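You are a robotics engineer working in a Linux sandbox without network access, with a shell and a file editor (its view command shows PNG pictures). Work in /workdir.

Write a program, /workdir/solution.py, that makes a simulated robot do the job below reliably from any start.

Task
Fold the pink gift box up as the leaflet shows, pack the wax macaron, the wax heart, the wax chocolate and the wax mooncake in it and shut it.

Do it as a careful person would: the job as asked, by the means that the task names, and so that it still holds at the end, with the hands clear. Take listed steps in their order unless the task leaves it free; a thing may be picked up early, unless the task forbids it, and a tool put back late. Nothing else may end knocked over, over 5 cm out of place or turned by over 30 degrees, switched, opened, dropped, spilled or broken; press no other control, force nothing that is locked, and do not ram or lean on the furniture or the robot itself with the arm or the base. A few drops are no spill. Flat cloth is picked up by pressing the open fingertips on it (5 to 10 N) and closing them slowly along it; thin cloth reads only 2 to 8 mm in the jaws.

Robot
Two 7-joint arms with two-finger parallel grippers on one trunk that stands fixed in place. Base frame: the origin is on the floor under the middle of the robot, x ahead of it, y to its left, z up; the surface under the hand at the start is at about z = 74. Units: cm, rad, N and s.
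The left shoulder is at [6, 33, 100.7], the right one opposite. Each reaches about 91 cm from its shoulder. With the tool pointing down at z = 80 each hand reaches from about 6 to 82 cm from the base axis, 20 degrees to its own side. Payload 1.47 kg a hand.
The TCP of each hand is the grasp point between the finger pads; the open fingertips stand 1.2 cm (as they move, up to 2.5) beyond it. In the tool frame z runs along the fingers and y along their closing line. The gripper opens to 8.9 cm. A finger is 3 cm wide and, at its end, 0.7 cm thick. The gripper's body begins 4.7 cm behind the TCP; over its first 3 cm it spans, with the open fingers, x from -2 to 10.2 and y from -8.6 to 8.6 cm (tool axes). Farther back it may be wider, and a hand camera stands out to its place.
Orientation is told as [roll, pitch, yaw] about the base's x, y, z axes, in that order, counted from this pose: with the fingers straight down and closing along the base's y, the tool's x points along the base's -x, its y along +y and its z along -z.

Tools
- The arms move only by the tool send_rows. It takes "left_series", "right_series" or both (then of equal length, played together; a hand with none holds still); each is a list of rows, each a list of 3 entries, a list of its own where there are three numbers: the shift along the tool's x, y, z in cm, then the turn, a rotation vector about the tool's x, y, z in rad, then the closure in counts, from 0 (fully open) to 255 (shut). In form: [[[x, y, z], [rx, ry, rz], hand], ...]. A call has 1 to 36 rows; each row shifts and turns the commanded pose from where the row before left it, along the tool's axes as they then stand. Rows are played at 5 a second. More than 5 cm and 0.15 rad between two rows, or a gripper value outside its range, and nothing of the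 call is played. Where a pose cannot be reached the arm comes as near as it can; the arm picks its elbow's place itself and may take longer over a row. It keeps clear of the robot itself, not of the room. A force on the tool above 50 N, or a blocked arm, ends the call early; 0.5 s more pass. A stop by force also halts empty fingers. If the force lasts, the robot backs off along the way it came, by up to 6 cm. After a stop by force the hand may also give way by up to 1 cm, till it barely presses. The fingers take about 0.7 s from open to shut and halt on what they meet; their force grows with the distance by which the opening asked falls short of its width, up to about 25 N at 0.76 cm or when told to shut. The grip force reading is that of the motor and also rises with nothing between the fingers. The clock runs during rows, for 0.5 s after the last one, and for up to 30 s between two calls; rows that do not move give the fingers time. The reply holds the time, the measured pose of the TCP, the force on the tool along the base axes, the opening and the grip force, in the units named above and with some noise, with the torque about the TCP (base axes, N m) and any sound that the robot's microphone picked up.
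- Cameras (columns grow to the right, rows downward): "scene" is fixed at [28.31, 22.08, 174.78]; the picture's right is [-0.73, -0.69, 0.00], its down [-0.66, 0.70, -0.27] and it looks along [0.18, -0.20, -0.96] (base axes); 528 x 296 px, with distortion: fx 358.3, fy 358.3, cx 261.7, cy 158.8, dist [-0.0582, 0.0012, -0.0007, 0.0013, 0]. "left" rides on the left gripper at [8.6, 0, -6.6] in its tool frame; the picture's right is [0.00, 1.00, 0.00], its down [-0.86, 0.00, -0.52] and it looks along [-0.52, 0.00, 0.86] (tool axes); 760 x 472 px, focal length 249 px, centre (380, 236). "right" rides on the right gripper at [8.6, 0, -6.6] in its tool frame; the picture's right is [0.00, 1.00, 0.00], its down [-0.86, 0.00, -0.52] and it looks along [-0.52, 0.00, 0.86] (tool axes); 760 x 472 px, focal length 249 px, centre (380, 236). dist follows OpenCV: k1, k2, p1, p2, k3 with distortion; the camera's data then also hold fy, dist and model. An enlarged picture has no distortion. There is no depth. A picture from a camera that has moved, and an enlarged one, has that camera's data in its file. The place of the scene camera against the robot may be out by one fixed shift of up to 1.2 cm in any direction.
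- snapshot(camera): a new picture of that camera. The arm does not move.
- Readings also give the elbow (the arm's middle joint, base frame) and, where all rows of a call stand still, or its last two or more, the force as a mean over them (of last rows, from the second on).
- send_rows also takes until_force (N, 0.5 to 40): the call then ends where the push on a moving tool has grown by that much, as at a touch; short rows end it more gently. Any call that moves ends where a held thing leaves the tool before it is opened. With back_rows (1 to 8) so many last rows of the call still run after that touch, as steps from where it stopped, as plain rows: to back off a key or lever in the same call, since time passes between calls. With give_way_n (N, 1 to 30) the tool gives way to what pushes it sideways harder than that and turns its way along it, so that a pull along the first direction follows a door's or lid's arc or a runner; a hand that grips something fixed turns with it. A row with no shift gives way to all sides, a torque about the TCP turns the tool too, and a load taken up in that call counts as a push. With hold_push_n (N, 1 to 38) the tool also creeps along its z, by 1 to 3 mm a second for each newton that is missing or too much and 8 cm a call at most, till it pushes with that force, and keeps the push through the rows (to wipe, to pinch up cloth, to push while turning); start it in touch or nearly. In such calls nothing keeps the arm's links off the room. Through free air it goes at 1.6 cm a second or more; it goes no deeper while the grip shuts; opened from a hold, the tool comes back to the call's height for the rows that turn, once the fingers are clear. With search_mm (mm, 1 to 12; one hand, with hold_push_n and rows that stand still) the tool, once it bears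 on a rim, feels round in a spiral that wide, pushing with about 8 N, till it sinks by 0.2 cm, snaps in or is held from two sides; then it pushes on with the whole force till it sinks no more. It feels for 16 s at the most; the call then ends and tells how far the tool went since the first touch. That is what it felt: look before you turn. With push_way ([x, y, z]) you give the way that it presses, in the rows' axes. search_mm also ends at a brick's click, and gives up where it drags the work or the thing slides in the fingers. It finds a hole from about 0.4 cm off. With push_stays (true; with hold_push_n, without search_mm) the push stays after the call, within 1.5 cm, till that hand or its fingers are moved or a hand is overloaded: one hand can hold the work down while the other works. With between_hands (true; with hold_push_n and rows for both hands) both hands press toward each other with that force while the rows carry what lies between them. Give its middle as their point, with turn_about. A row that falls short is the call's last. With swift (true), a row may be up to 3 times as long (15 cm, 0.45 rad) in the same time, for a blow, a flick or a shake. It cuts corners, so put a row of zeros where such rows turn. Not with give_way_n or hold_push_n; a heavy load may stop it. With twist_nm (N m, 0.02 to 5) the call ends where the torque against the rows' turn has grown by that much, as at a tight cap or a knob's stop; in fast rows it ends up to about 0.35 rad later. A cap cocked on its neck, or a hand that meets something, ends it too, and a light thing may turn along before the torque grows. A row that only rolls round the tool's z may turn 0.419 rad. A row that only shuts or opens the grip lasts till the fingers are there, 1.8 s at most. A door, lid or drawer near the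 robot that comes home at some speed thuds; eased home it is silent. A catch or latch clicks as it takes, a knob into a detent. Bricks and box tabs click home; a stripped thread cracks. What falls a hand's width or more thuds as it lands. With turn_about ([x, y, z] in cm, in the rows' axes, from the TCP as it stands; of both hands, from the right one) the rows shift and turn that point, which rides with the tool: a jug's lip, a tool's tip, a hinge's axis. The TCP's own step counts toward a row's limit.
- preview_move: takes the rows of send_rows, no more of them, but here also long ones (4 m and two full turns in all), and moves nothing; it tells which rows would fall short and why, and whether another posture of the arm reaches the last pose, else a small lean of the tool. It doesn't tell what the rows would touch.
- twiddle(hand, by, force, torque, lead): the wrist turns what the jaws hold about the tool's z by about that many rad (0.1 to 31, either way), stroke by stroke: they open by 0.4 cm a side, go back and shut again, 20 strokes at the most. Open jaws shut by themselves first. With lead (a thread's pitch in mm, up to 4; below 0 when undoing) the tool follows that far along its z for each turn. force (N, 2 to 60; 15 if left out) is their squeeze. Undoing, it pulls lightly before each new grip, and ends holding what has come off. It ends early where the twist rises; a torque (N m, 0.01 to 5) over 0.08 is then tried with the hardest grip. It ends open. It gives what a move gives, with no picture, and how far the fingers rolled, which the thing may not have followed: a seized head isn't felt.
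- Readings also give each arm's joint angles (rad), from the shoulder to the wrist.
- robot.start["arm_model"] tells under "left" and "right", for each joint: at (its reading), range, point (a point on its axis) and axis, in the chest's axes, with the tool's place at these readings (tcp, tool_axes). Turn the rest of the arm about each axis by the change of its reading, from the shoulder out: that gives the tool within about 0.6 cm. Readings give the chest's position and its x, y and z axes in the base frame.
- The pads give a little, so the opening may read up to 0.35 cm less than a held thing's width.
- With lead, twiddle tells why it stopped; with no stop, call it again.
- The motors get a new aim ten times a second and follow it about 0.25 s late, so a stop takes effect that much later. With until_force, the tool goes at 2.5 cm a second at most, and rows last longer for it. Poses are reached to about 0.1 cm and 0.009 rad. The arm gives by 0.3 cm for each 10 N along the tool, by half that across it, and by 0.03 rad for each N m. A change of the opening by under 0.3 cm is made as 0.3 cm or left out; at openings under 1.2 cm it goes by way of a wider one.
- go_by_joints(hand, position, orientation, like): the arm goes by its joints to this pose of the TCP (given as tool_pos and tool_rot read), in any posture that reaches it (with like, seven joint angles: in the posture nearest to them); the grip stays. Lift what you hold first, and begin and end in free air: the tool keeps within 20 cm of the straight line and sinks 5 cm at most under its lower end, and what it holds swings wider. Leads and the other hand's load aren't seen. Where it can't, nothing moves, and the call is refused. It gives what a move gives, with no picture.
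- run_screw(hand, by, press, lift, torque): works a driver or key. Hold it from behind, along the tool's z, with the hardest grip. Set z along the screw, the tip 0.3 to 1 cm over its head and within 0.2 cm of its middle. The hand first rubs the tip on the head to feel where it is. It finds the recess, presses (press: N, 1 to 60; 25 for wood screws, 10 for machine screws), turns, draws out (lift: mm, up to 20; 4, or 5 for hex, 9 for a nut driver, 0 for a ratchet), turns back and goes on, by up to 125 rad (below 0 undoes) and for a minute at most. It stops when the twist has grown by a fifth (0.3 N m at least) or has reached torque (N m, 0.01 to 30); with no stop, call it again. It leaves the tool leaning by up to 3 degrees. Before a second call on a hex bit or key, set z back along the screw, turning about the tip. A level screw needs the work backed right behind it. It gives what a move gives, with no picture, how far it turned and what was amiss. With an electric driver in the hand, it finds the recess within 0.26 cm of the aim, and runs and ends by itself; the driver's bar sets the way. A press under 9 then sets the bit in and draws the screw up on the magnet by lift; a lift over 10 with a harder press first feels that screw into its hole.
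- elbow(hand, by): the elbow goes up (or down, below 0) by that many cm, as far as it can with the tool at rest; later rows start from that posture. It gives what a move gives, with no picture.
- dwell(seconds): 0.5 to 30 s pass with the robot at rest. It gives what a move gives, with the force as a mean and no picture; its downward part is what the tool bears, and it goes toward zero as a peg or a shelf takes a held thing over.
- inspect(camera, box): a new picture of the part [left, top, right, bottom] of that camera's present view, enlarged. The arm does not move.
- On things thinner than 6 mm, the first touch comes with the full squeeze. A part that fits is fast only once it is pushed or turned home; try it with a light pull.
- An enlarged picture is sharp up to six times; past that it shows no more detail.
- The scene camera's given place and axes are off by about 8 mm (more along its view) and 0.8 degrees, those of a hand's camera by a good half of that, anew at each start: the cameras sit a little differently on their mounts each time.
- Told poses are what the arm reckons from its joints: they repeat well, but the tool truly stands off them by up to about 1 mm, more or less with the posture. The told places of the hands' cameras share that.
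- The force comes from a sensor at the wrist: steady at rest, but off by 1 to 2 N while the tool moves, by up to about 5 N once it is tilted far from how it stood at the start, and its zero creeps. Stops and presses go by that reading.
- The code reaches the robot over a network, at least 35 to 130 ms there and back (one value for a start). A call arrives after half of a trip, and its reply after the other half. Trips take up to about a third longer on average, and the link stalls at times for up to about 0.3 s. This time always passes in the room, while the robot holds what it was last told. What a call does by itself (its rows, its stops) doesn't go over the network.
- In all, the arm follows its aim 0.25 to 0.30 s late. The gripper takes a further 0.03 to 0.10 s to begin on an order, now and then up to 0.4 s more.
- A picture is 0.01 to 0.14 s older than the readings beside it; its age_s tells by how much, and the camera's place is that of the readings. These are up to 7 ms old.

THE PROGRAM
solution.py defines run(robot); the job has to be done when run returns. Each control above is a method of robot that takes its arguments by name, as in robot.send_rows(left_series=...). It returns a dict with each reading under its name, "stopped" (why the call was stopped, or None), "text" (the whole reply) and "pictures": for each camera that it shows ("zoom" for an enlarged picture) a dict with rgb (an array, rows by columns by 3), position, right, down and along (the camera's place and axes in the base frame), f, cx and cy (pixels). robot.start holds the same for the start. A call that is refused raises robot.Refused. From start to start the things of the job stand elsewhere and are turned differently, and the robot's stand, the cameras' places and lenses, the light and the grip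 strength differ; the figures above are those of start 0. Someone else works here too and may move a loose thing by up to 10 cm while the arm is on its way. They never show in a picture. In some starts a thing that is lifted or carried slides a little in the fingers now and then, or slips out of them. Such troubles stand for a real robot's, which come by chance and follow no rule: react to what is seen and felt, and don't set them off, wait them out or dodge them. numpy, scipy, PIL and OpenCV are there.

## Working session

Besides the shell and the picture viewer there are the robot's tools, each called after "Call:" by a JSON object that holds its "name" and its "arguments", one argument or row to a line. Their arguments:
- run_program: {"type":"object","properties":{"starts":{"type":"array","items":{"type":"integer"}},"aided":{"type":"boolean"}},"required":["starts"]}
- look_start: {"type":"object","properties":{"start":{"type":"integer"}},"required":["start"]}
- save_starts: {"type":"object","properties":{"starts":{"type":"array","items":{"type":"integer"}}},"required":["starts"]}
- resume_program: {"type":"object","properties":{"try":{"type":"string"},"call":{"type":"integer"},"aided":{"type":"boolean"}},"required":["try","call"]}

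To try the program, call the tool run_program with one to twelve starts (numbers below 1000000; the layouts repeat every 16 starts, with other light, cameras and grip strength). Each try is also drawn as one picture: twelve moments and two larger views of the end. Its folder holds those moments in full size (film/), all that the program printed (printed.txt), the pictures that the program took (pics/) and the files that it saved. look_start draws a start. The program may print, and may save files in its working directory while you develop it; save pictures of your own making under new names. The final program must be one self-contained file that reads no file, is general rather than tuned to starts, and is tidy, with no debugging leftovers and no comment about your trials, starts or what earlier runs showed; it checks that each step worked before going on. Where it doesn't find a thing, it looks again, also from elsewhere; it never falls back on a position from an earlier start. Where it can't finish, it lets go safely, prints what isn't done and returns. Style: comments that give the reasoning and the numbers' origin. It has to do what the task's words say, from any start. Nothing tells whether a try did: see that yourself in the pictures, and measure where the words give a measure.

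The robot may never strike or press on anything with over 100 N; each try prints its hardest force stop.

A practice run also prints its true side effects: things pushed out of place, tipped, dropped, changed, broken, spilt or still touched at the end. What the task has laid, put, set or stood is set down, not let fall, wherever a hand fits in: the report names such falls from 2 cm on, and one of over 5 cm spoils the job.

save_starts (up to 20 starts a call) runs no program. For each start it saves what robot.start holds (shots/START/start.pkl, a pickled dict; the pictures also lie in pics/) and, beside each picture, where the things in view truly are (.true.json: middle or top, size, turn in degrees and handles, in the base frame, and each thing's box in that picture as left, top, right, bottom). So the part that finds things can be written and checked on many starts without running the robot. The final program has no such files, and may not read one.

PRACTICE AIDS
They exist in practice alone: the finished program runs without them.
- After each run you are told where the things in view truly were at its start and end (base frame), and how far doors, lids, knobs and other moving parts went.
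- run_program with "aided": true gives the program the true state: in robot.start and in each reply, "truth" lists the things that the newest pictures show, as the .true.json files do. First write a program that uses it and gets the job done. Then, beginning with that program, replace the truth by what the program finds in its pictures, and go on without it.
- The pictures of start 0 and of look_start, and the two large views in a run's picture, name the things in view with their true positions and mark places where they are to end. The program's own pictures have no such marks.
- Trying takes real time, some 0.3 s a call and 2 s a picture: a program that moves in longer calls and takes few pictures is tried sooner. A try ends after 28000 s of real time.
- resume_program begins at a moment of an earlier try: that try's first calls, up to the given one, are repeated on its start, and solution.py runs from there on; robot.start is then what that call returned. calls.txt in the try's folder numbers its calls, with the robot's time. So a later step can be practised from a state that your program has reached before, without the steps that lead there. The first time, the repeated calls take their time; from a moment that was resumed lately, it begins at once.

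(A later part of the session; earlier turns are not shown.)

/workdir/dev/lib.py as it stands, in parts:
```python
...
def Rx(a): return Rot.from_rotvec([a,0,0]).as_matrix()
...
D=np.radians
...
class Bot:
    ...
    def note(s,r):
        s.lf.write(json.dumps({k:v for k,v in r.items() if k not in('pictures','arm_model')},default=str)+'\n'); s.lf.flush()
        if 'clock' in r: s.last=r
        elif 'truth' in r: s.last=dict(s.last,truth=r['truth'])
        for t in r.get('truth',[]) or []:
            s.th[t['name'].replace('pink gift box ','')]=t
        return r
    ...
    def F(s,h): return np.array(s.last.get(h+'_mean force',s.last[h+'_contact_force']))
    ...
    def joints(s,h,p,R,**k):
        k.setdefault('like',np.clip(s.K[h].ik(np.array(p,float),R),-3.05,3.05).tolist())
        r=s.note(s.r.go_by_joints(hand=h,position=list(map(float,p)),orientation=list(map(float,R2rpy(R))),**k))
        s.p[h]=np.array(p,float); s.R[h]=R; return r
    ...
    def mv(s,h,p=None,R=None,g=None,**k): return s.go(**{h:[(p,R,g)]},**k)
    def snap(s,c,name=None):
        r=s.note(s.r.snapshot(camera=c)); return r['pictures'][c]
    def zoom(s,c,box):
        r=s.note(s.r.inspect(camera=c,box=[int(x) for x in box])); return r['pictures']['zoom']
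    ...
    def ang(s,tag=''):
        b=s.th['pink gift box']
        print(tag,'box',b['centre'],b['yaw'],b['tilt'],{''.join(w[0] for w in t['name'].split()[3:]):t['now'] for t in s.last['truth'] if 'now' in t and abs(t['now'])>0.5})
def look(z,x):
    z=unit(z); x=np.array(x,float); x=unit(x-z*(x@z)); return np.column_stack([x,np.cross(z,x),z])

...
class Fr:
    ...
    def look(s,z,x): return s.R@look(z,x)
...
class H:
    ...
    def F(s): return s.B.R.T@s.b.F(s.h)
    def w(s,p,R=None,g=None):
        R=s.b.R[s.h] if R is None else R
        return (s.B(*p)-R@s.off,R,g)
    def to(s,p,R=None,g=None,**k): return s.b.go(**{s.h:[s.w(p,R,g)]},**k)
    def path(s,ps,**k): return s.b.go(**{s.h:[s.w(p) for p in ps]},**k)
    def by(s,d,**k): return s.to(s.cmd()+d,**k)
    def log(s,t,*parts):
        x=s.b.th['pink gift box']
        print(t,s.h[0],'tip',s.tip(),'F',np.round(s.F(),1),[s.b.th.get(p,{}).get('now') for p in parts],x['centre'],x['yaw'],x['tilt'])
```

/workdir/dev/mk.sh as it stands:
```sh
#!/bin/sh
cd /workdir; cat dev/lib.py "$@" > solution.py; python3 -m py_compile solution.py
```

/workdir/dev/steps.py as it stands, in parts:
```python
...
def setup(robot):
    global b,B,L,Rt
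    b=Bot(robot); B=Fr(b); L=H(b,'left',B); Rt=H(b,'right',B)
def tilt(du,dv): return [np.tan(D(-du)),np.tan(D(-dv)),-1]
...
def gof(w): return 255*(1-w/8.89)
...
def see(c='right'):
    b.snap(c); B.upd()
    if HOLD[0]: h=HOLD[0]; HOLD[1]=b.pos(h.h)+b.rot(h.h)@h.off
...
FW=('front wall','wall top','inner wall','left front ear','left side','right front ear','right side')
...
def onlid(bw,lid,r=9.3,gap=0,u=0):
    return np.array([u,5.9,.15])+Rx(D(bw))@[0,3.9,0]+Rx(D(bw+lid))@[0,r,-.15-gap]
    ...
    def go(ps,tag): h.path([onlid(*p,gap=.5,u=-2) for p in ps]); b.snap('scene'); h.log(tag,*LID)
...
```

```bash
cd /workdir; cat dev/steps.py
```

```text
Z=np.array([0,0,1.])
def setup(robot):
    global b,B,L,Rt
    b=Bot(robot); B=Fr(b); L=H(b,'left',B); Rt=H(b,'right',B)
def tilt(du,dv): return [np.tan(D(-du)),np.tan(D(-dv)),-1]
def still(h,n=3): return b.go(**{h.h:[(None,None,None)]*n})
def hold(h,p,R,g=255,N=20,**k):
    h.off=np.array([0,0,tipz(g)])
    h.to([p[0],p[1],p[2]+1.6],R,g); F0=h.F(); h.to([p[0],p[1],p[2]-1],step=.25,until_force=3)
    for i in range(6):
        F=h.F()-F0
        if abs(F[2]-N)<1.5 and np.hypot(*F[:2])<2: break
        h.by(np.r_[F[:2]/20,np.clip((F[2]-N)/20,-.5,.5)])
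    h.log('hold'); HOLD[:]=h,b.pos(h.h)+b.rot(h.h)@h.off,F0,N
def both(h,ps,side=np.zeros(3),**k):
    """move h; the holder is trimmed to its push and to a side force"""
    o,_,F0,N=HOLD; F=o.F()-F0; d=np.r_[(F-side)[:2]/25,np.clip((F[2]-N)/25,-.3,.3)]
    b.go(**{h.h:ps,o.h:[o.w(o.cmd()+d)]},**k); track()
def wid(g): return 8.89*(1-g/255)
def gof(w): return 255*(1-w/8.89)
def finger(h,R,n,g):
    """drive the hand by the pad corner of the finger on the side n"""
    h.off=np.array([0,np.sign((B.R.T@R[:,1])@n)*wid(g)/2,tipz(g)])
HOLD=[None,None,np.zeros(3),20]
def track():
    h=HOLD[0]; p=b.pos(h.h)+b.rot(h.h)@h.off; B.o=B.o+np.r_[(p-HOLD[1])[:2],0]; HOLD[1]=p
def see(c='right'):
    b.snap(c); B.upd()
    if HOLD[0]: h=HOLD[0]; HOLD[1]=b.pos(h.h)+b.rot(h.h)@h.off
def poke(h,o,n,x,length,name,N=10,top=40,more=()):
    o=np.array([o[0],o[1],0.]); n=np.array([n[0],n[1],0.])
    R=B.look(tilt(*5*n[:2]),x); finger(h,R,n,128)
    P=lambda r,a,dz=0.: o+n*(r*np.cos(D(a)))+Z*(r*np.sin(D(a))+dz)
    h.to(P(length+.6,0,2.5),R,128); F0=h.F(); h.to(P(length+.6,0,-.15),step=.5)
    h.to(P(length-.5,0,-.15),step=.25); ready=False; best=0
    for i in range(45):
        F=h.F()-F0; t=h.tip()-o; a=np.arctan2(t@Z,t@n); er=n*np.cos(a)+Z*np.sin(a); et=Z*np.cos(a)-n*np.sin(a)
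        if ready and F@er<1.5: print('slipped'); break
        best=np.degrees(a)
        if best>top: break
        miss=N*(1 if best<25 else .85)-F@er
        if ready: step=min(.5+.5*(length>10 and best>4),length*(.07 if best<20 else .1))*(miss<2)
        else:
            step=.05*np.clip(F[2]-2,-2,4); ready=miss<1.2 and F[2]<4
        both(h,[h.w(h.cmd()+et*step-er*np.clip(miss/13,-.2,.4))],-n*max(0,min(N,F@n+3)-4))
    h.log('poke %d n%d %.1f %s'%(best,i,F@er,HOLD[0].F()),name,*more)
    R=B.look(tilt(*12*n[:2]),x)
    both(h,[h.w(P(length+.1,best*.9,.1)),h.w(P(length+.7,best*.7,.3)),h.w(P(length+.7,0,1),R),h.w(P(length+.4,0,.2),R)],step=.7); h.log('free',name,*more)
    touched=False
    for i in range(30):
        F=h.F()-F0; t=h.tip()-o; f=F@n
        if t@Z>min(length*.55-1.1,6) or (touched and f<.7): break
        touched|=f>2
        if not touched and t@n<length*.7: break
        k=min(length/4,2.2)
        h.by(Z*(.28*k if touched else 0)-n*(np.clip((.65*N-f)/15+.12*k*touched,0,.5*k))); track()
    h.log('drag',name,*more)
    return P
def fold_flat(h,o,n,x,length,name,last=168,N=10):
    P=poke(h,o,n,x,length,name,N); n=np.array([n[0],n[1],0.]); Q=lambda r,a,dz=0.: P(r,a,dz)+n*.55
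    h.path([P(length,75,-.8),P(length,90,-.8),P(length,60,-.8),P(length+.3,35,-.3),P(length+.3,20,3)],step=.8); track(); h.log('free',name)
    h.off=np.array([0,0,2.43]); h.to(Q(length+.3,20,3),B.look(tilt(0,0),x),255); h.to(Q(length+.2,20,0))
    h.path([Q(length,a,-.7) for a in range(36,91,6)]+[Q(length-.7,a,.15+.15*abs(np.cos(D(a)))) for a in np.linspace(100,last,4)]); h.log('over',name)
    return Q
def side(s,wait=15):
    nm='left side' if s<0 else 'right side'
    see()
    P=fold_flat(Rt,[s*7.65,1],[s,0],[0,1,0],3.95,nm,last=135)
    ears=(nm,nm.split()[0]+' front ear',nm.split()[0]+' back ear')
    for a in (142,149,156):
        Rt.to(P(3.25,a,.28)); Rt.log(a,*ears)
    b.note(b.r.dwell(seconds=wait))
    Rt.path([P(3.2,a,.2) for a in (140,125,110,95,85)]+[P(3.6,75,-.3),P(4.6,60,-.3),P(4.6,60,3)]); Rt.log('rest',*ears)
def ear(h,s,e,last=155,wait=0,z=.65):
    nm=('left' if s<0 else 'right')+(' back' if e>0 else ' front')+' ear'; sd=nm.split()[0]+' side'
    def P(a,r=3.6,z=z,gap=0):
        a=D(a); d=np.array([-s*np.sin(a),e*np.cos(a)]); m=np.array([s*np.cos(a),e*np.sin(a)])
        k=max(.55*abs(m[0])+1.55*abs(m[1]),1.25*abs(m[0])+.75*abs(m[1]))
        return np.r_[np.array([s*7.65,e*5.6])+r*d+(k+.15+gap)*m,z]
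    h.to(P(0,z=7,gap=1.8)); see(h.h); h.to(P(0,gap=1.8))
    h.path([P(a) for a in range(0,91,10)]+[P(a) for a in np.linspace(100,last,5)]); h.log('over',nm,sd)
    if wait: b.note(b.r.dwell(seconds=wait))
    h.path([P(a) for a in np.linspace(last,55,8)]+[P(55,gap=.5),P(55,gap=.5,z=7)]); h.log('rest',nm,sd)
def slide(x,y):
    h=Rt; R=B.look(tilt(0,0),[1,0,0]); h.off=np.array([0,0,tipz(0)])
    b.joints('right',B(0,0,12),R); h.to([0,0,1.5],R,0); h.to([0,0,-.5],step=.25,until_force=3); h.by([0,0,-.4])
    p=b.p['right'].copy(); p[:2]=x,y; b.mv('right',p,R0,step=1); h.by([0,0,8]); see(); h.log('slid'); h.off=np.array([0,0,2.43])
def sides():
    Rh=B.look(tilt(0,-33),[0,-1,0]); Rr=B.look(tilt(0,0),[0,1,0])
    b.joints('right',B(-8,9,20),Rr); b.joints('left',B(2,-5,14),Rh)
    b.go(left=[(None,None,255)],right=[(None,None,255)])
    hold(L,[0,-1,1.1],Rh,press=1.4)
    for s in(-1,1):
        Rt.to([s*13,3,10])
        side(s)
        ear(Rt,s,1)
        Rt.to([0,12,12])
    L.by([0,0,3]); L.to([0,-14,12],B.look(tilt(0,0),[0,-1,0]))
    hold(Rt,[0,2.5,1.1],B.look(tilt(0,36),[0,1,0]),press=1.3)
    for s in(-1,1):
        ear(L,s,-1)
        L.to([0,-14,12])
    b.snap('left'); b.ang(); b.snap('right'); b.ang()
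FW=('front wall','wall top','inner wall','left front ear','left side','right front ear','right side')
def front_up():
    h=L; x=[-1,0,0]; h.to([0,-14,10],B.look(tilt(0,0),x)); see('left')
    P=poke(h,[0,-5.9],[0,-1],x,8.3,'front wall',N=6.5,top=41,more=FW[1:3]); track()
    for aa in ((38,42,46,50),(54,58,62,66),(70,74,78,82,86,90)):
        h.path([P(8.3,a,-1.)+[0,.25*min(1,(90-a)/30),0] for a in aa]); h.log(aa[-1],*FW)
def inner(th,r=3.0):
    a=D(th); k=min(1,th/90); b2=D(90*k)
    return np.array([0,-5.9+.7*np.sin(b2),4.05+.7*np.cos(b2)])+r*np.array([0,np.sin(a),np.cos(a)])+.15*np.array([0,-np.cos(a),np.sin(a)])
def nudge(h,s,wait=3):
    nm='left side' if s<0 else 'right side'
    h.to([s*11,-2,8]); h.to([s*10.5,-2,3]); 
    for u in (8.3,8.05): h.to([s*u,-2,3],step=.5); h.log('nudge',nm)
    b.note(b.r.dwell(seconds=wait)); h.to([s*10.5,-2,3],step=.5); h.to([s*10.5,-2,8]); h.log('rest',nm)
def roll():
    h=L; n=np.array([0,1.,0]); Rf=lambda f:B.look(tilt(0,-f),[-1,0,0]); go=lambda ws,**k:b.go(left=ws,**k)
    t=h.cmd(); finger(h,Rf(15),-n,gof(2.8)); h.to(t,g=gof(2.8))
    for ths in((10,20,30),(40,50,60)):
        go([h.w(inner(th,2.9)) for th in ths]); h.log(ths[-1],*FW)
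    go([h.w(inner(th,2.9)) for th in (45,30,15)]+[h.w([0,-8,7.3]),h.w([0,-13.5,7.3+3])]); h.log('back',*FW)
    w=5.0; finger(h,Rf(48),n,gof(w)); h.to([0,-11,8.5],Rf(48),gof(w)); h.to([0,-10,6.6]); h.to([0,-6,6.8],step=1)
    h.log('open',*FW); b.snap('left')
    for th in(30,45,60,75,90,105,120,135,150,165,180,184):
        c=inner(th,3.0-.3*max(0,th-120)/60); d=c-[0,-6.1,min(2.2,c[2])]; f=np.degrees(np.arctan2(d[2],d[1])); ww=np.linalg.norm(d)
        if th<=60: f=48; ww=w
        finger(h,Rf(f),n,gof(ww)); h.to(c,Rf(f),g=gof(ww)); h.log('%d w%.1f %.2f %.1f'%(th,ww,b.last['left_width'],b.last['left_finger_force']),*FW)
        if th in(60,120): b.snap('left')
    b.snap('left')
def fold_short(h,o,n,x,length,name,last=168,N=12,lean=(0,0),wait=15,shift=0):
    P0=poke(h,o,n,x,length,name,N,top=45); n=np.array([n[0],n[1],0.]); P=P0
    h.path([P(length,a,-.9)-n*.2 for a in (40,50,60,70,80,90)]); h.log('pad',name)
    h.path([P(length,70,-.9),P(length+.3,45,-.7),P(length+.6,35,-.3),P(length+.6,35,2)],step=.8); track(); h.log('free',name)
    if last is None: return h.by([0,0,4])
    P=lambda r,a,dz=0.:P0(r,a,dz)+[0,shift,0]; Q=lambda r,a,dz=0.: P(r,a,dz)+n*.55
    h.off=np.array([0,0,2.43]); h.to(Q(length+.6,35,2),B.look(tilt(*lean),x),255); h.to(Q(length+.6,35,-1.0))
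    h.path([Q(length,a,-.7) for a in range(45,91,9)]+[P(length-.7,a,.15+.15*abs(np.cos(D(a))))+n*.55*np.sin(D(a)) for a in np.linspace(100,last,6)]); h.log('over',name)
    b.note(b.r.dwell(seconds=wait)); h.log('held',name)
    h.path([P(length-.7,a,.3)+n*.6 for a in np.linspace(last,70,7)]+[P(length+1,55),P(length+1,55,4)]); h.log('rest',name)
def wings(last=168):
    Rh=B.look(tilt(0,-28),[0,-1,0]); Rr=B.look(tilt(0,0),[0,1,0])
    Rt.by([-6,0,4]); b.joints('right',B(-5,22,18),Rr); L.to([0,8,12],B.look(tilt(0,0),[-1,0,0])); L.to([0,13.5,8],Rh,255)
    hold(L,[0,14.8,1.1],Rh)
    for s in(-1,1):
        Rt.to([s*12,19,9],Rr); see()
        fold_short(Rt,[s*7.25,15.6],[s,0],[0,1,0],3.12,('left' if s<0 else 'right')+' lid wing',last=last,lean=(0,8),shift=1.2)
        Rt.to([s*9,22,9])
def flap(last=168):
    Rt.to([0,27,9],B.look(tilt(0,0),[-1,0,0])); see()
    fold_short(Rt,[0,20.65],[0,1],[-1,0,0],3.15,'lid flap',last=last,N=13,lean=(0,22))
    b.snap('right'); b.ang()
LID=('back wall','lid','lid flap','left lid wing','right lid wing','left back ear','right back ear')
def back_up():
    Rh=B.look(tilt(0,-33),[0,-1,0])
    L.by([0,0,1]); L.to([0,12,9]); L.to([-3,-2,8],Rh); hold(L,[-3,-.5,1.1],Rh,N=18)
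    h=Rt; h.off=np.array([0,0,2.43]); h.to([7,22,12],B.look(tilt(0,0),[0,1,0])); see()
    def G(bw,lid,up=0):
        R=Rx(D(bw+lid)); Q=Ry(D(-8))@Rx(D(-28))
        p=np.array([7.25,5.9,.15])+Rx(D(bw))@[0,3.9,0]+R@(np.array([-.15,5.5,1.25])+Q@[0,0,up])
        return h.w(p,B.R@R@Q@look([0,0,-1],[0,1,0]))
    b.go(right=[G(0,0,5)[:2]+(gof(2.5),),G(0,0)]); b.go(right=[(None,None,255)]*2); h.log('grip %.2f'%b.last['right_width'],*LID)
    for a in(15,30,45,60): b.go(right=[G(x,-x*.15) for x in(a-10,a-5,a)]); h.log(a,*LID)
    b.go(right=[G(x,-x*.1) for x in(52,44,36,28)]); h.log(28,*LID); b.go(right=[(None,None,gof(2.5))]*2+[G(28,-3,5)]); b.snap('scene'); h.log('free',*LID)
def onlid(bw,lid,r=9.3,gap=0,u=0):
    return np.array([u,5.9,.15])+Rx(D(bw))@[0,3.9,0]+Rx(D(bw+lid))@[0,r,-.15-gap]
def shut():
    Rh=B.look(tilt(0,-28),[0,-1,0]); h=Rt
    h.to([4,22,16]); h.to([0,25,14],B.look(tilt(0,25),[-1,0,0]),255); h.off=np.array([0,0,2.43])
    L.by([0,0,1]); L.to([-1,-2,8]); L.to([2,-5,8],Rh); see('left'); hold(L,[2,-4.0,5.0],Rh,N=20); see('scene')
    h.to([-2,22,5]); h.to([-2,21,4]); 
    def go(ps,tag): h.path([onlid(*p,gap=.5,u=-2) for p in ps]); b.snap('scene'); h.log(tag,*LID)
    h.path([[-2,19.5,5.5],[-2,17.8,7.7]]); h.log('a',*LID)
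    for a in(50,70,90): go([(x,0) for x in(a-10,a-5,a)],a)
    go([(90,10)],'10'); go([(90,18)],'18')
    b.note(b.r.dwell(seconds=15)); h.log('held',*LID)
    for a in(35,50): go([(90,x) for x in(a-10,a-5,a)],a)
    L.by([0,-.5,1]); L.to([2,-12,10])
    for a in(60,66,72,78,84,90): h.to(onlid(90,a,gap=.25,u=-2)); b.snap('left'); h.log(a,*LID)
    for i in range(4): h.by([0,0,-.25]); h.log('press',*LID)
    b.snap('left'); h.by([0,0,5]); b.snap('left'); h.log('free',*LID); b.snap('scene'); h.log('free',*LID)
```

```bash
cd /workdir; for f in e07 e10 e12 e13 e14; do echo "#### $f"; cat dev/$f.py; done; cat dev/vis.py; cat dev/maps.py; echo; echo '### 033'; tail -n 32 runs/033_start2/solution.py
```

```text
#### e07
def run(robot):
    setup(robot); slide(53,-4); sides(); front_up(); roll()
#### e10
def run(robot):
    setup(robot); h=L; see('left'); h.off=np.array([0,0,2.43])
    lg=lambda t:h.log(t,*FW)
    Rt.to([8,14,14])
    h.to([0,-5.3,6.5],B.look(tilt(0,0),[-1,0,0]),255); still(h)
    h.to([0,-5.3,4],step=.25,until_force=3); lg('touch')
    for i in range(10):
        r=h.by([0,0,-.25]); lg(i)
        if h.F()[2]>36: break
    print(r['text'])
    h.by([0,0,4]);lg('up')
    b.snap('left')
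    b.note(b.r.dwell(seconds=20)); lg('later')
#### e12
def phase1(to=66):
    Rh=B.look(tilt(0,-35),[0,-1,0]); h=Rt
    h.off=np.array([0,0,2.43]); h.to([4,22,16]); h.to([0,25,14],B.look(tilt(0,30),[-1,0,0]),255)
    L.by([0,0,1]); L.to([-1,-2,8]); L.to([2,-7,8],Rh); see('left'); hold(L,[2,-6.8,3.8],Rh,N=15); see('left')
    h.to([-2,23,6]); h.to([-2,21.5,3.5])
    def end(bw,lid): return onlid(bw,lid,r=10.85,u=-2)+np.array([0,.75-1.2*.5,-1.2*.87])
    h.path([end(a,0) for a in range(25,91,5)]); h.log('up',*LID[:3])
    h.path([onlid(90,x,gap=.5,u=-2,r=8) for x in range(10,to+1,4)]); b.snap('left'); h.log('down',*LID[:3])
    b.note(b.r.dwell(seconds=15))
    h.path([onlid(90,x,gap=.5,u=-2,r=8) for x in range(to,-40,-6)]); b.snap('scene'); h.log('rest',*LID[:3])
def vblock():
    h=Rt; w=4.4; R=B.look(tilt(0,35),[-1,0,0]); finger(h,R,np.array([0,-1.,0]),gof(w))
    h.by([0,3,0]); h.to([-2,13,8],R,gof(w)); h.to([-2,10,7.5])
    h.path([onlid(bw,lid,gap=.3,u=-2,r=4) for bw,lid in((60,40),(70,40),(80,42),(90,45),(90,52),(90,58),(90,64),(90,68))]); b.snap('left'); h.log('v',*LID[:3])
def tuck():
    h=L; tipf=lambda lid,f:onlid(90,lid,r=10.85,gap=-.15,u=2)+Rx(D(90+lid+f))@[0,3.15,-.15]
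    h.by([0,-.5,1]); h.to([2,-12,9]); R=B.look(tilt(0,-3),[0,-1,0]); h.off=np.array([-1.55,0,2.43]); h.to([2,-10,9],R); b.snap('left'); h.log('off',*LID[:3])
    lid=b.th['lid']['now']
    h.to(tipf(lid,42)+[0,-1,-1.5])
    for f in range(42,103,6):
        p=tipf(lid,f)-[0,0,1.2]; p[2]=max(p[2],4.5); h.to(p); h.log(f,*LID[:3])
    b.snap('left')
    for i in range(8): Rt.by([0,0,-.25]); Rt.log('down',*LID[:3])
    b.snap('left'); h.by([0,-3,1])
    for i in range(3): Rt.by([0,0,-.25]); Rt.log('down',*LID[:3])
    for i in range(4): Rt.by([0,.3,.6]); Rt.log('up',*LID[:3])
    b.snap('left')
def run(robot):
    setup(robot); HOLD[:]=L,b.pos('left')+b.rot('left')@L.off,np.zeros(3),20; see('right'); flap(None); back_up(); phase1(); vblock(); tuck()
#### e13
def run(robot):
    setup(robot); see('left'); h=L; h.off=np.array([-1.55,0,2.43]); now=lambda n:b.th[n]['now']
    tipf=lambda lid,f:onlid(90,lid,r=10.85,gap=-.15,u=2)+Rx(D(90+lid+f))@[0,3.15,-.15]
    Rt.by([0,0,-.5]); Rt.log('down',*LID[:3]); lid=now('lid')
    h.to(tipf(lid,42)+[0,-1,-1.])
    for f in range(50,140,8):
        p=tipf(lid,f)-[0,0,.8]; p[2]=max(p[2],4.45); h.to(p); h.log(f,*LID[:3])
        if now('lid flap')>97: break
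    b.snap('left')
    for i in range(12):
        p=h.cmd(); p[2]=max(p[2]-.4,4.45); b.go(left=[h.w(p)],right=[Rt.w(Rt.cmd()+[0,0,-.25])]); Rt.log('down',*LID[:3])
        if now('lid')>79: break
    b.snap('left'); h.by([0,-3,1])
    for i in range(8):
        Rt.by([0,-.2,-.25]); Rt.log('down',*LID[:3])
        if now('lid')>91: break
    b.note(b.r.dwell(seconds=20))
    for i in range(4): Rt.by([0,.3,.6]); Rt.log('up',*LID[:3])
    b.note(b.r.dwell(seconds=20)); Rt.log('later',*LID[:3])
    b.snap('left')
#### e14
LID3=('back wall','lid','lid flap','left lid wing','right lid wing')
def step6():
    Rh=B.look(tilt(0,-28),[0,-1,0]); Rr=B.look(tilt(0,0),[-1,0,0]); h=Rt
    L.by([0,0,6]); Rt.by([-6,0,4]); b.joints('right',B(0,26,14),Rr); L.to([0,-2,9],B.look(tilt(0,0),[-1,0,0])); L.to([0,-1,8],Rh,255)
    hold(L,[0,0,1.1],Rh,N=18); see()
    o=np.array([0,5.9,0]); n=np.array([0,1.,0]); length=17.9; N=5
    R=B.look(tilt(0,5),[-1,0,0]); finger(h,R,n,128)
    P=lambda r,a,dz=0.: o+n*(r*np.cos(D(a)))+Z*(r*np.sin(D(a))+dz)
    h.to(P(length+.6,0,2.5),R,128); F0=h.F(); h.to(P(length+.6,0,-.15),step=.5)
    h.to(P(length-.3,0,-.15),step=.25); ready=False; best=0
    for i in range(45):
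        F=h.F()-F0; t=h.tip()-o; a=np.arctan2(t@Z,t@n); er=n*np.cos(a)+Z*np.sin(a); et=Z*np.cos(a)-n*np.sin(a)
        best=np.degrees(a)
        if best>50 or (best>6 and F@er<.5): break
        miss=np.interp(best,[2,8],[N,2.3])-F@er
        if ready: step=(.5 if best<3 else 1.2)*(miss<1.2)
        else: step=.05*np.clip(F[2]-2,-2,4); ready=miss<1.2 and F[2]<4
        both(h,[h.w(h.cmd()+et*step-er*np.clip(miss/16,-.2,.4))]); b.snap('scene') if i%3==0 else 0; h.log('%.0f'%best,*LID3[:3]) if i%3==0 else 0
    R=B.look(tilt(0,20),[-1,0,0])
    b.go(right=[h.w(P(length-.2,best-3)),h.w(P(length,best-10)),h.w(P(length+.3,20)),h.w(P(length+1,14),R)],step=1.); b.snap('scene'); h.log('free',*LID3[:3])
    for aa in((15,20,25,30,35,40),(45,50,55),(60,65,70),(75,80,85),(90,95)):
        b.go(right=[h.w(P(length,a,-1.8),R) for a in aa]); b.snap('scene'); h.log(aa[-1],*LID3[:3])
    b.snap('scene'); b.note(b.r.dwell(seconds=15))
    b.go(right=[h.w(P(length,a,-1.8),R) for a in range(85,39,-5)]); b.snap('scene'); h.log('rest',*LID3[:3])
    h.by([0,1,6]); b.snap('right'); h.log('rest',*LID3[:3])
def run(robot):
    setup(robot); see('left'); step6()
import cv2, json, numpy as np, glob, sys
def load(f):
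    c=json.load(open(f.replace('.png','.json'))); c={k:(np.array(v) if isinstance(v,list) else v) for k,v in c.items()}; c['rgb']=cv2.imread(f)[:,:,::-1]; return c
def proj(c,P):
    d=np.asarray(P,float)-c['position']; z=d@c['along']
    return np.stack([c['cx']+c['f']*(d@c['right'])/z,c['cy']+c['f']*(d@c['down'])/z],-1)
def ortho(c,o,eu,ev,ur,vr,s):
    U,V=np.meshgrid(np.arange(ur[0],ur[1],1/s),np.arange(vr[0],vr[1],1/s))
    q=proj(c,np.array(o)+U[...,None]*eu+V[...,None]*ev).astype(np.float32)
    return cv2.remap(np.ascontiguousarray(c['rgb']),q[...,0],q[...,1],cv2.INTER_CUBIC)
def sheet(fs,out,cols=3,sc=1.0,flip=False,gain=1.0):
    ims=[]
    for f in fs:
        im=cv2.imread(f)
        if flip and 'scene' not in f: im=im[::-1,::-1]
        im=cv2.resize(im,(int(760*sc),int(472*sc)),interpolation=cv2.INTER_AREA); im=np.clip(im*gain,0,255).astype(np.uint8)
        cv2.putText(im,f.split('/')[-1][:-4],(4,16),0,0.55,(0,0,255),2); ims.append(im)
    while len(ims)%cols: ims.append(ims[0]*0)
    cv2.imwrite(out,np.vstack([np.hstack(ims[i:i+cols]) for i in range(0,len(ims),cols)]))
if __name__=='__main__':
    d=sorted(glob.glob('/workdir/runs/%03d_*'%int(sys.argv[1])))[0]
    pat=sys.argv[2] if len(sys.argv)>2 else '*'
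    fs=[f for p in pat.split(',') for f in sorted(glob.glob(d+'/pics/'+p+'.png')) if '/000_' not in f]
    fs=sorted(set(fs))
    cols=int(sys.argv[3]) if len(sys.argv)>3 else 3
    sheet(fs,'/workdir/view/a.png',cols,float(sys.argv[4]) if len(sys.argv)>4 else 0.7,gain=1.25)
import sys; sys.path.insert(0,'/workdir/dev')
from vis import *
import pickle
def projd(c,P):
    d=P-np.array(c['position']); z=d@np.array(c['along']); x=(d@np.array(c['right']))/z; y=(d@np.array(c['down']))/z
    if c.get('dist') is not None:
        k1,k2,p1,p2,k3=c['dist']; r=x*x+y*y; g=1+k1*r+k2*r*r
        x,y=x*g+2*p1*x*y+p2*(r+2*x*x),y*g+p1*(r+2*y*y)+2*p2*x*y
    q=np.stack([c['cx']+c['f']*x,c['cy']+c['f']*y],-1); q[z<0]=-1; return q.astype(np.float32)
ims=[]
S=3.4
for n in range(16):
    s=pickle.load(open(f'shots/{n}/start.pkl','rb'))
    Y,X=np.meshgrid(np.arange(52,-66,-1/S),np.arange(100,22,-1/S)); P=np.stack([X,Y,X*0+74],-1)
    c=s['pictures']['scene']; q=projd(c,P); im=cv2.remap(np.ascontiguousarray(c['rgb'][:,:,::-1]),q[...,0],q[...,1],cv2.INTER_CUBIC)
    im=np.clip(im*1.4,0,255).astype(np.uint8)
    th={}
    for f in glob.glob(f'shots/{n}/pics/*.true.json'):
        for t in json.load(open(f))['things']: th[t['name']]=t
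    px=lambda p:(int((52-p[1])*S),int((100-p[0])*S))
    t=th['pink gift box']; a=np.radians(t['yaw']); R=np.array([[np.cos(a),-np.sin(a)],[np.sin(a),np.cos(a)]])
    half=[(7.15,-14.5),(7.8,-10.5),(10.5,-10.5),(11.6,-8.5),(11.6,8.5),(10.5,10.3),(7.3,10.3),(10.37,13.8),(10.37,19),(7.2,20.6),(5.6,23.8)]
    pl=half+[(-u,v) for u,v in half[::-1]]
    cv2.polylines(im,[np.array([px(R@p+t['centre'][:2]) for p in pl])],True,(255,0,255),1)
    for k,col in(('macaron',(0,255,0)),('heart',(0,0,255)),('chocolate',(0,80,160)),('mooncake',(0,255,255))):
        cv2.circle(im,px(th['wax '+k]['centre']),int(2.2*S),col,2)
    for x in range(30,100,10): cv2.line(im,px((x,52)),px((x,50)),(255,255,0),1)
    for y in range(-60,60,10): cv2.line(im,px((22,y)),px((24+2*(y==0),y)),(255,255,0),1)
    cv2.putText(im,str(n),(8,20),0,.7,(0,255,255),2); ims.append(im)
cv2.imwrite('view/maps.png',np.vstack([np.hstack(ims[i:i+4]) for i in range(0,16,4)]))

### 033
    t=h.cmd(); finger(h,Rf(15),-n,gof(2.8)); h.to(t,g=gof(2.8))
    for ths in((10,20,30),(40,50,60)):
        go([h.w(inner(th,2.9)) for th in ths]); h.log(ths[-1],*FW)
    go([h.w(inner(th,2.9)) for th in (45,30,15)]+[h.w([0,-8,7.3]),h.w([0,-13.5,7.3+3])]); h.log('back',*FW)
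    w=5.0; finger(h,Rf(48),n,gof(w)); h.to([0,-11,8.5],Rf(48),gof(w)); h.to([0,-10,6.6]); h.to([0,-6,6.8],step=1)
    h.log('open',*FW); b.snap('left')
    for th in(30,45,60,75,90,105,120,135,150,165,180,184):
        c=inner(th,3.0-.3*max(0,th-120)/60); d=c-[0,-6.1,min(2.2,c[2])]; f=np.degrees(np.arctan2(d[2],d[1])); ww=np.linalg.norm(d)
        if th<=60: f=48; ww=w
        finger(h,Rf(f),n,gof(ww)); h.to(c,Rf(f),g=gof(ww)); h.log('%d w%.1f %.2f %.1f'%(th,ww,b.last['left_width'],b.last['left_finger_force']),*FW)
        if th in(60,120): b.snap('left')
    b.snap('left')
def run(robot):
    setup(robot); h=L; see('left'); h.off=np.array([0,0,2.43])
    lg=lambda t:h.log('%s w%.2f %.1f RF %s %.2f'%(t,b.last['left_width'],b.last['left_finger_force'],Rt.F(),Rt.tip()[2]),*FW)
    b.g['left']=gof(1.8); still(h)
    Rt.by([0,0,1]); Rt.to([2,2,7]); lg('s')
    R=B.look(tilt(38,10),[0,1,0])
    Rt.to([9,0,9],R); Rt.to([6,-5.4,6.5])
    Rt.to([6,-5.4,4],step=.25,until_force=3); Rt.log('touch'); lg('t')
    for i in range(4):
        Rt.by([0,0,-.3]); lg(i)
    for w in (1.3,1.7,1.15,1.6,1.05):
        b.go(left=[(None,None,gof(w))]*3); lg(w)
    for i in range(3):
        Rt.by([0,0,-.25]); lg(i)
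        if Rt.F()[2]>30: break
    b.snap('left')
    Rt.by([0,0,4]);lg('up')
    b.go(left=[(None,None,100)]*3); lg('open')
    h.by([0,0,6]);lg('up')
    b.snap('left')
```

```bash
cd /workdir; ls start0/pics; ls shots/0 shots/0/pics; ls runs | tr '\n' ' '; ls view | head -50
```

```text
000_left.json
000_left.png
000_right.json
000_right.png
000_scene.json
000_scene.png
shots/0:
pics
start.pkl

shots/0/pics:
000_left.json
000_left.png
000_left.true.json
000_right.json
000_right.png
000_right.true.json
000_scene.json
000_scene.png
000_scene.true.json
002_start2 003_start2 004_start2 005_start2 006_start2 007_start2 008_start2 009_start2 010_start2 011_start2 012_start2 013_start2 014_start2 015_start2 016_start2 017_start2 018_start2 019_start2 020_start2 021_start2 022_start2 023_start2 024_start2 025_start2 026_start2 027_start2 028_start2 029_start2 030_start2 031_start2 032_start2 033_start2 034_start2 035_start2 036_start2 037_start2 038_start2 039_start2 040_start2 041_start2 042_start2 043_start2 044_start2 045_start2 046_start2 047_start2 048_start2 049_start2 a.png
all_left.png
all_right.png
all_scene.png
b.png
maps.png
```

View /workdir/start0/pics/000_scene.png

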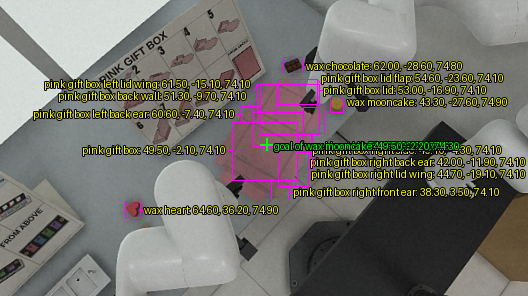

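```bash
cd /workdir; ls pics | head; ls runs/002_start2 runs/002_start2/pics runs/003_start2/pics | head -70; cat runs/002_start2/solution.py | tail -30
```

```text
runs/002_start2:
calls.txt
film
film.png
pics
printed.txt
solution.py

runs/002_start2/pics:
000_left.json
000_left.png
000_right.json
000_right.png
000_scene.json
000_scene.png
001_zoom.json
001_zoom.png
003_right.json
003_right.png
006_zoom.json
006_zoom.png

runs/003_start2/pics:
000_left.json
000_left.png
000_right.json
000_right.png
000_scene.json
000_scene.png
003_right.json
003_right.png
004_zoom.json
004_zoom.png
005_zoom.json
005_zoom.png
006_zoom.json
006_zoom.png
007_zoom.json
007_zoom.png
008_zoom.json
008_zoom.png
009_zoom.json
009_zoom.png
012_right.json
012_right.png
013_zoom.json
013_zoom.png
import numpy as np
from scipy.spatial.transform import Rotation as Rot
def run(robot):
    s=robot.start
    print([t['name'] for t in s['truth']] if isinstance(s['truth'],list) else s['truth'].keys())
    r=robot.inspect(camera='scene',box=[170,0,330,125])
    print(r['text'])
    print({k:v for k,v in r.items() if k not in('text','pictures','truth')})
    r=robot.go_by_joints(hand='right',position=[50,-2,104],orientation=[0,-0.3,0])
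    print(r['text'])
    r=robot.snapshot(camera='right')
    print(r['text'])
    r=robot.send_rows(right_series=[[[0,0,0],[0,0,0],255]]*4)
    print(r['text'], r['pictures'].keys())
    r=robot.preview_move(right_series=[[[0,0,5],[0,0,0],255]]*4)
    print(r)
    r=robot.inspect(camera='right',box=[230,100,530,330])
    print(r['text'])
```

View /workdir/runs/002_start2/pics/006_zoom.png

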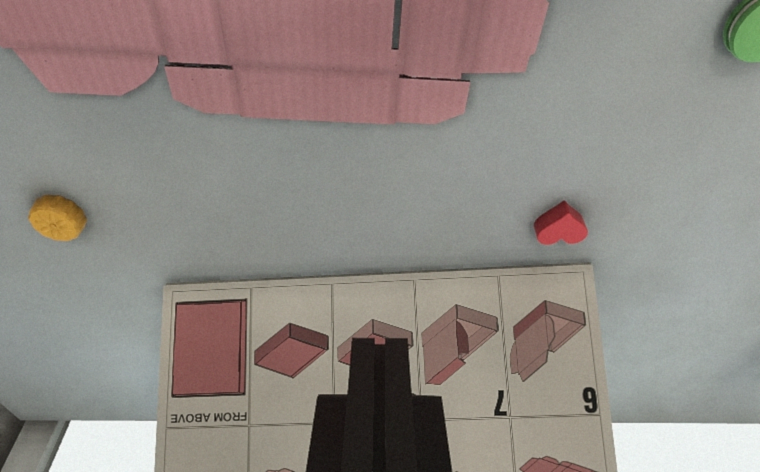

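```bash
cd /workdir; python3 - <<'E'
import cv2,glob,numpy as np
fs=sorted(glob.glob('runs/003_start2/pics/*zoom.png'))
ims=[cv2.resize(cv2.imread(f)[::-1,::-1],(570,354)) for f in fs]
while len(ims)%3: ims.append(ims[0]*0)
cv2.imwrite('view/a.png',np.clip(np.vstack([np.hstack(ims[i:i+3]) for i in range(0,len(ims),3)])*1.4,0,255).astype(np.uint8))
E
```

```text
(no output)
```

View /workdir/view/a.png

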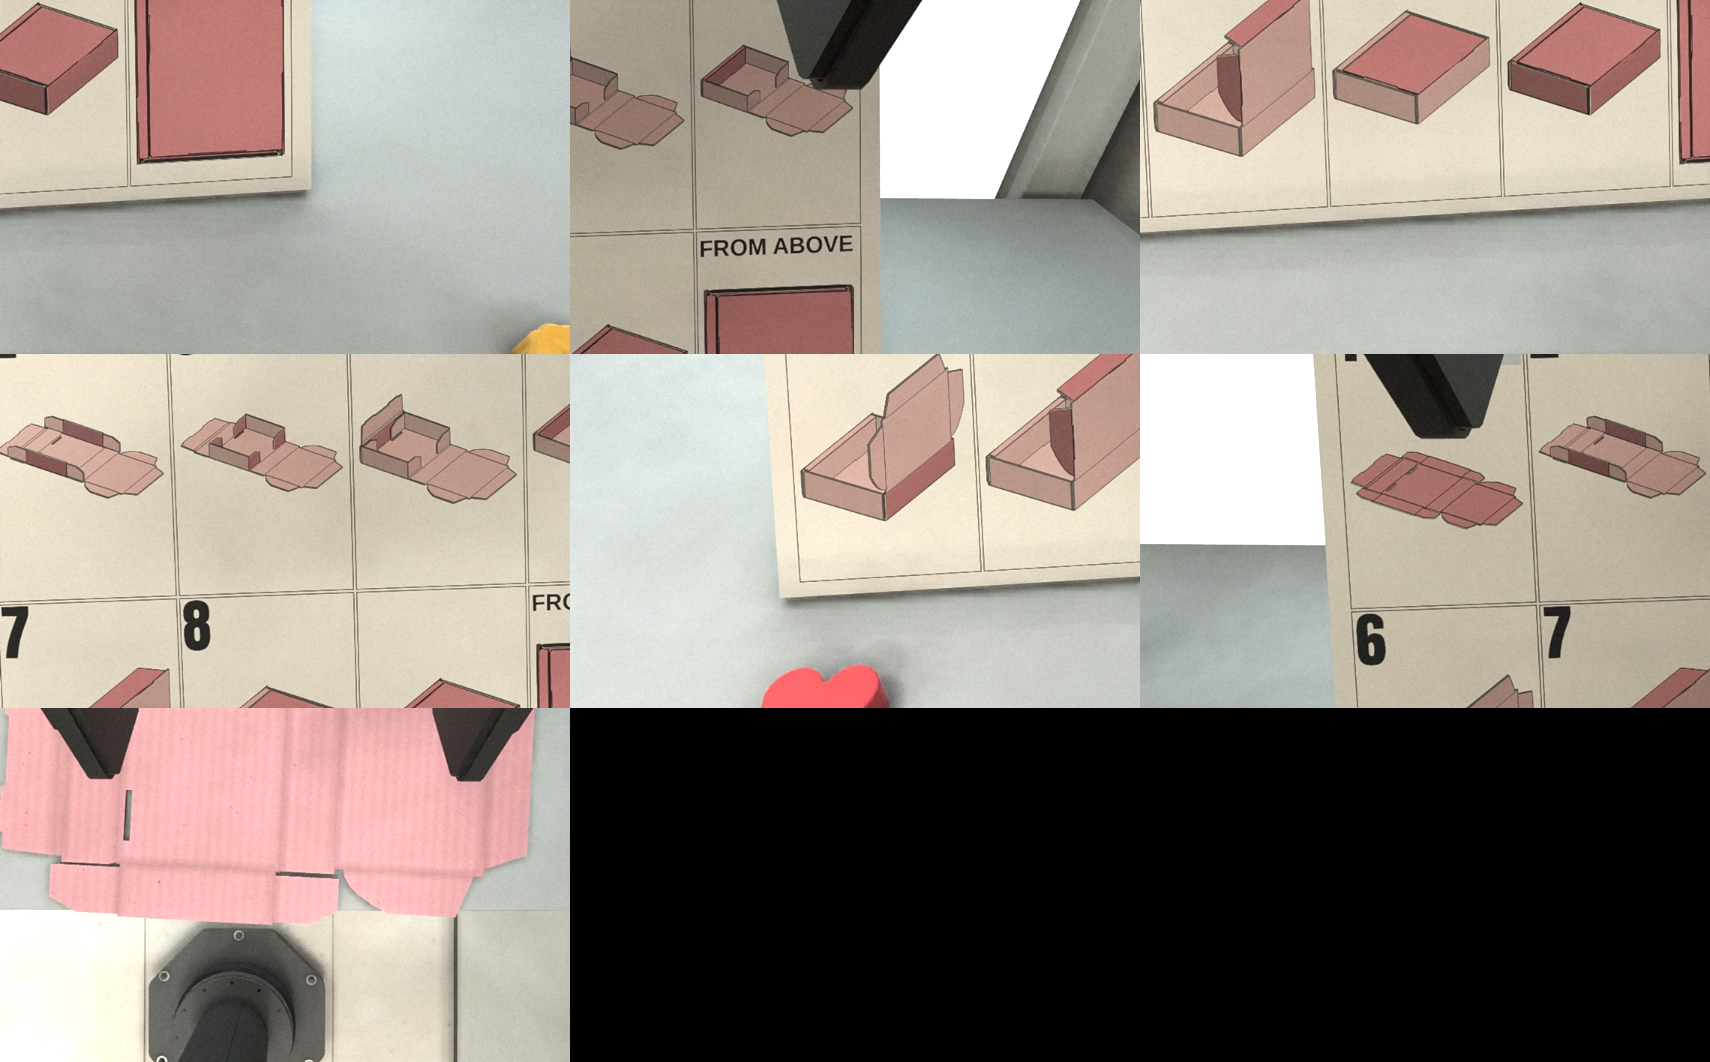

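```bash
cd /workdir
cat > dev/e15.py <<'E'
LID3=('back wall','lid','lid flap','left lid wing','right lid wing')
now=lambda n:b.th[n]['now']
def step6():
    h=Rt; Rv=look([0,0,-1],[-1,0,0]); L.off=np.array([0,0,2.43])
    L.to([0,-5.55,8],B.R@Rv,gof(3)); L.to([0,-5.55,1.6]); b.go(left=[(None,None,255)]*4); L.log('pinch %.2f'%b.last['left_width'],*FW[:3])
    see('left')
    def tray(a):
        Q=Rx(D(a)); o=np.array([0,-6.05,0]); return L.w(o+Q@(np.array([0,-5.55,1.6])-o),B.R@Q@Rv)
    R=B.look(tilt(0,30),[-1,0,0]); h.off=np.array([0,0,2.43])
    h.to([0,22,16]); b.joints('right',h.w([0,29,12],R)[0],R); h.to([0,28,8],R,255)
    b.go(left=[tray(a) for a in (4,8,12,15)]); b.snap('right'); L.log('tilted',*LID3[:3])
    end=lambda bw,lid=0:onlid(bw,lid,r=14,u=0)+np.array([0,.75-1.5*.5,-1.5*.87])
    h.to(end(25)+[0,2,-.5]); h.to(end(25)); 
    b.go(left=[tray(a) for a in (12,9,6,3,0)]); L.by([0,0,-.3]); b.snap('right'); h.log('level',*LID3[:3]); L.log('level')
    for aa in ((30,35,40,45),(50,55,60,65,70),(75,80,85,90),(93,96)):
        h.path([end(a) for a in aa]); b.snap('scene'); h.log(aa[-1],*LID3[:3])
    b.note(b.r.dwell(seconds=15))
    h.path([end(a) for a in range(90,39,-5)]); h.by([0,3,2]); b.snap('right'); h.log('rest',*LID3[:3])
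def run(robot):
    setup(robot); see('left'); step6()
E
dev/mk.sh dev/steps.py dev/e15.py; tail -3 runs/034_start2/calls.txt
```

```text
217 297.2 s send_rows
218 297.2 s snapshot
219 317.8 s dwell
```

Call:
{"name": "resume_program", "arguments": {
  "try": "034_start2",
  "call": 218,
  "aided": true
}}

```text
start 2: the program ran to its end; ended at 338 s after 27 calls; force stops 0; side effects: sweet box front is still touched; sweet box inner is still touched; picture: runs/050_start2/film.png
truly, at the start (base frame, cm): pink gift box middle [48.9, -6.1, 74.1], turned 177.0 degrees; wax macaron middle [53.3, 21.7, 75.0], turned -23.0 degrees; pink gift box inside top [48.9, -6.3, 74.3], turned 177.0 degrees; wax heart middle [69.8, 13.6, 74.9], turned -86.0 degrees; wax chocolate middle [51.3, -37.0, 74.8], turned 177.0 degrees; wax mooncake middle [69.6, -29.9, 74.9], turned -21.0 degrees; core pin middle [47.0, 30.5, 77.3], turned -90.0 degrees; pink gift box inner wall middle [49.5, 6.3, 74.1], turned to 0.0 degrees (shut 90.0, open 0.0); pink gift box right lid wing middle [39.5, -21.1, 74.1], turned to 0.0 degrees (shut 90.0, open 0.0); pink gift box wall top middle [49.4, 4.1, 74.1], turned to -0.0 degrees (shut 90.0, open 0.0); pink gift box right front ear middle [39.7, 2.4, 74.1], turned to -0.0 degrees (shut 90.0, open 0.0); pink gift box lid middle [48.1, -21.3, 74.1], turned to -0.0 degrees (shut 90.0, open 0.0); pink gift box front wall middle [49.3, 1.8, 74.1], turned to -0.0 degrees (shut 90.0, open 0.0); core pin middle [47.0, 34.5, 77.3], turned -90.0 degrees; pink gift box lid flap middle [47.7, -28.2, 74.1], turned to 0.0 degrees (shut 90.0, open 0.0); pink gift box right back ear middle [38.9, -13.4, 74.1], turned to 0.0 degrees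 (shut 90.0, open 0.0)
truly, at the end (base frame, cm): pink gift box middle [52.7, -4.5, 74.2], turned -180.0 degrees; wax macaron middle [53.3, 21.7, 75.0], turned -23.0 degrees; pink gift box inside top [52.7, -4.6, 74.3], turned -180.0 degrees; wax heart middle [69.8, 13.6, 74.9], turned -86.0 degrees; wax chocolate middle [51.3, -37.0, 74.8], turned 177.0 degrees; wax mooncake middle [69.6, -29.9, 74.9], turned -21.0 degrees; pink gift box wall top middle [52.7, 1.1, 78.1], turned to 87.2 degrees (shut 90.0, open 0.0); pink gift box inner wall middle [52.7, 0.8, 76.2], turned to 93.6 degrees (shut 90.0, open 0.0); pink gift box front wall middle [52.7, 1.4, 76.1], turned to 89.8 degrees (shut 90.0, open 0.0); pink gift box left front ear middle [57.9, 1.1, 76.1], turned to 89.5 degrees (shut 90.0, open 0.0); pink gift box lid flap middle [52.7, -25.5, 79.5], turned to 1.2 degrees (shut 90.0, open 0.0); pink gift box left side middle [60.4, -4.5, 76.1], turned to 88.9 degrees (shut 90.0, open 0.0); pink gift box right side middle [45.0, -4.5, 76.1], turned to 88.8 degrees (shut 90.0, open 0.0); pink gift box left back ear middle [58.2, -10.4, 76.1], turned to 80.5 degrees (shut 90.0, open 0.0); pink gift box right back ear middle [47.2, -10.5, 76.1], turned to 79.2 degrees (shut 90.0, open 0.0); pink gift box back wall middle [52.7, -12.3, 74.3], turned to 5.5 degrees (shut 90.0, open 0.0)
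truly, parts that move: pink gift box inner wall turns from 90 (shut) to 0 (open) degrees: 0 at the start, 0 to 93.6 on the way, 93.6 at the end; pink gift box right lid wing turns from 90 (shut) to 0 (open) degrees: 0 at the start, 0 to 0.1 on the way, 0.1 at the end; pink gift box wall top turns from 90 (shut) to 0 (open) degrees: -0 at the start, -0 to 87.4 on the way, 87.2 at the end; pink gift box right front ear turns from 90 (shut) to 0 (open) degrees: -0 at the start, -0 to 90 on the way, 89.5 at the end; pink gift box lid turns from 90 (shut) to 0 (open) degrees: -0 at the start, -0 to 54.8 on the way, 18.2 at the end; pink gift box front wall turns from 90 (shut) to 0 (open) degrees: -0 at the start, -0 to 90.6 on the way, 89.8 at the end; pink gift box lid flap turns from 90 (shut) to 0 (open) degrees: 0 at the start, 0 to 3.3 on the way, 1.2 at the end; pink gift box right back ear turns from 90 (shut) to 0 (open) degrees: 0 at the start, 0 to 79.3 on the way, 79.2 at the end
pinch 0.95 l tip [ 0.02 -5.44  1.68] F [-0.2 -0.4  0.2] [89.6, 87.4, 93.3] [52.6, -4.4, 74.2] 180.0 0
tilted l tip [ 0.05 -5.89  1.78] F [-0.  -0.5  0.3] [-0.3, None, 0.0] [52.5, -4.3, 75.7] 180.0 14
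level r tip [-0.02 22.21  6.26] F [ 0.   1.  -0.6] [-0.3, 13.3, 2.5] [52.6, -4.5, 74.3] 180.0 1
level l tip [-0.04 -5.48  1.67] F [ 1.3 -2.7  5. ] [] [52.6, -4.5, 74.3] 180.0 1
45 r tip [ 0.05 18.65 11.35] F [ 0.2  0.5 -0.7] [-0.3, 26.5, 3.1] [52.7, -4.5, 74.3] 180.0 1
70 r tip [-0.01 12.09 15.58] F [ 0.6  0.8 -0.6] [-0.3, 54.8, 3.3] [52.7, -4.5, 74.3] -180.0 1
90 r tip [ 0.02  6.04 16.73] F [ 0.2 -0.2 -0.2] [5.1, 54.8, 3.3] [52.7, -4.5, 74.2] 180.0 0
96 r tip [ 0.03  4.12 16.6 ] F [ 0.3 -0.1 -0.4] [5.2, 54.8, 3.3] [52.7, -4.5, 74.2] 180.0 0
rest r tip [ 0.02 22.72 12.25] F [ 0.2 -0.2 -0.2] [5.5, 18.2, 1.2] [52.7, -4.5, 74.2] -180.0 0
```

```bash
cd /workdir; cat > dev/e15.py <<'E'
LID3=('back wall','lid','lid flap','left lid wing','right lid wing')
now=lambda n:b.th[n]['now']
Rv=look([0,0,-1],[-1,0,0])
def lidf(bw,lid=0,a=0):
    Q=Rx(D(a)); o=np.array([0,-6.05,0]); p=np.array([0,5.9,.15])+Rx(D(bw))@[0,3.9,0]
    return o+Q@(p-o),Q@Rx(D(bw+lid))
def step6():
    h=Rt; L.off=np.array([0,0,2.43]); T=35
    L.to([0,-5.5,8],B.R@Rv,gof(3)); L.to([0,-5.5,1.8]); b.go(left=[(None,None,255)]*4); L.log('pinch %.2f'%b.last['left_width'],*FW[:3])
    see('left')
    def tray(a):
        Q=Rx(D(a)); o=np.array([0,-6.05,0]); return L.w(o+Q@(np.array([0,-5.5,1.8])-o),B.R@Q@Rv)
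    def grip(bw,a,s=8.8,g=None,lid=0):
        o,Q=lidf(bw,lid,a); return h.w(o+Q@[0,s,0],B.R@Q@look([0,-1,0],[-1,0,0]),g)
    h.off=np.array([0,0,2.43])
    h.to([0,24,26]); b.joints('right',*grip(0,T,17)[:2]); b.mv('right',g=gof(5))
    b.go(left=[tray(a) for a in np.linspace(5,T,7)]); b.snap('right'); L.log('tilted',*LID3[:3])
    b.go(right=[grip(0,T)]); b.snap('right'); b.go(right=[(None,None,255)]*4); h.log('grip %.2f'%b.last['right_width'],*LID3[:3])
    for aa in np.arange(5,91,5).reshape(-1,3):
        b.go(left=[tray(max(0,T-a*.78)) for a in aa],right=[grip(a,max(0,T-a*.78)) for a in aa]); b.snap('left'); h.log(aa[-1],*LID3[:3]); print(L.F())
    b.note(b.r.dwell(seconds=15))
    b.go(right=[grip(a,0) for a in range(85,54,-5)]); b.go(right=[grip(55,0,g=gof(4))]*3+[grip(53,0,17)]); b.snap('right'); b.ang('rest')
def run(robot):
    setup(robot); see('left'); step6()
E
dev/mk.sh dev/steps.py dev/e15.py
```

```text
(no output)
```

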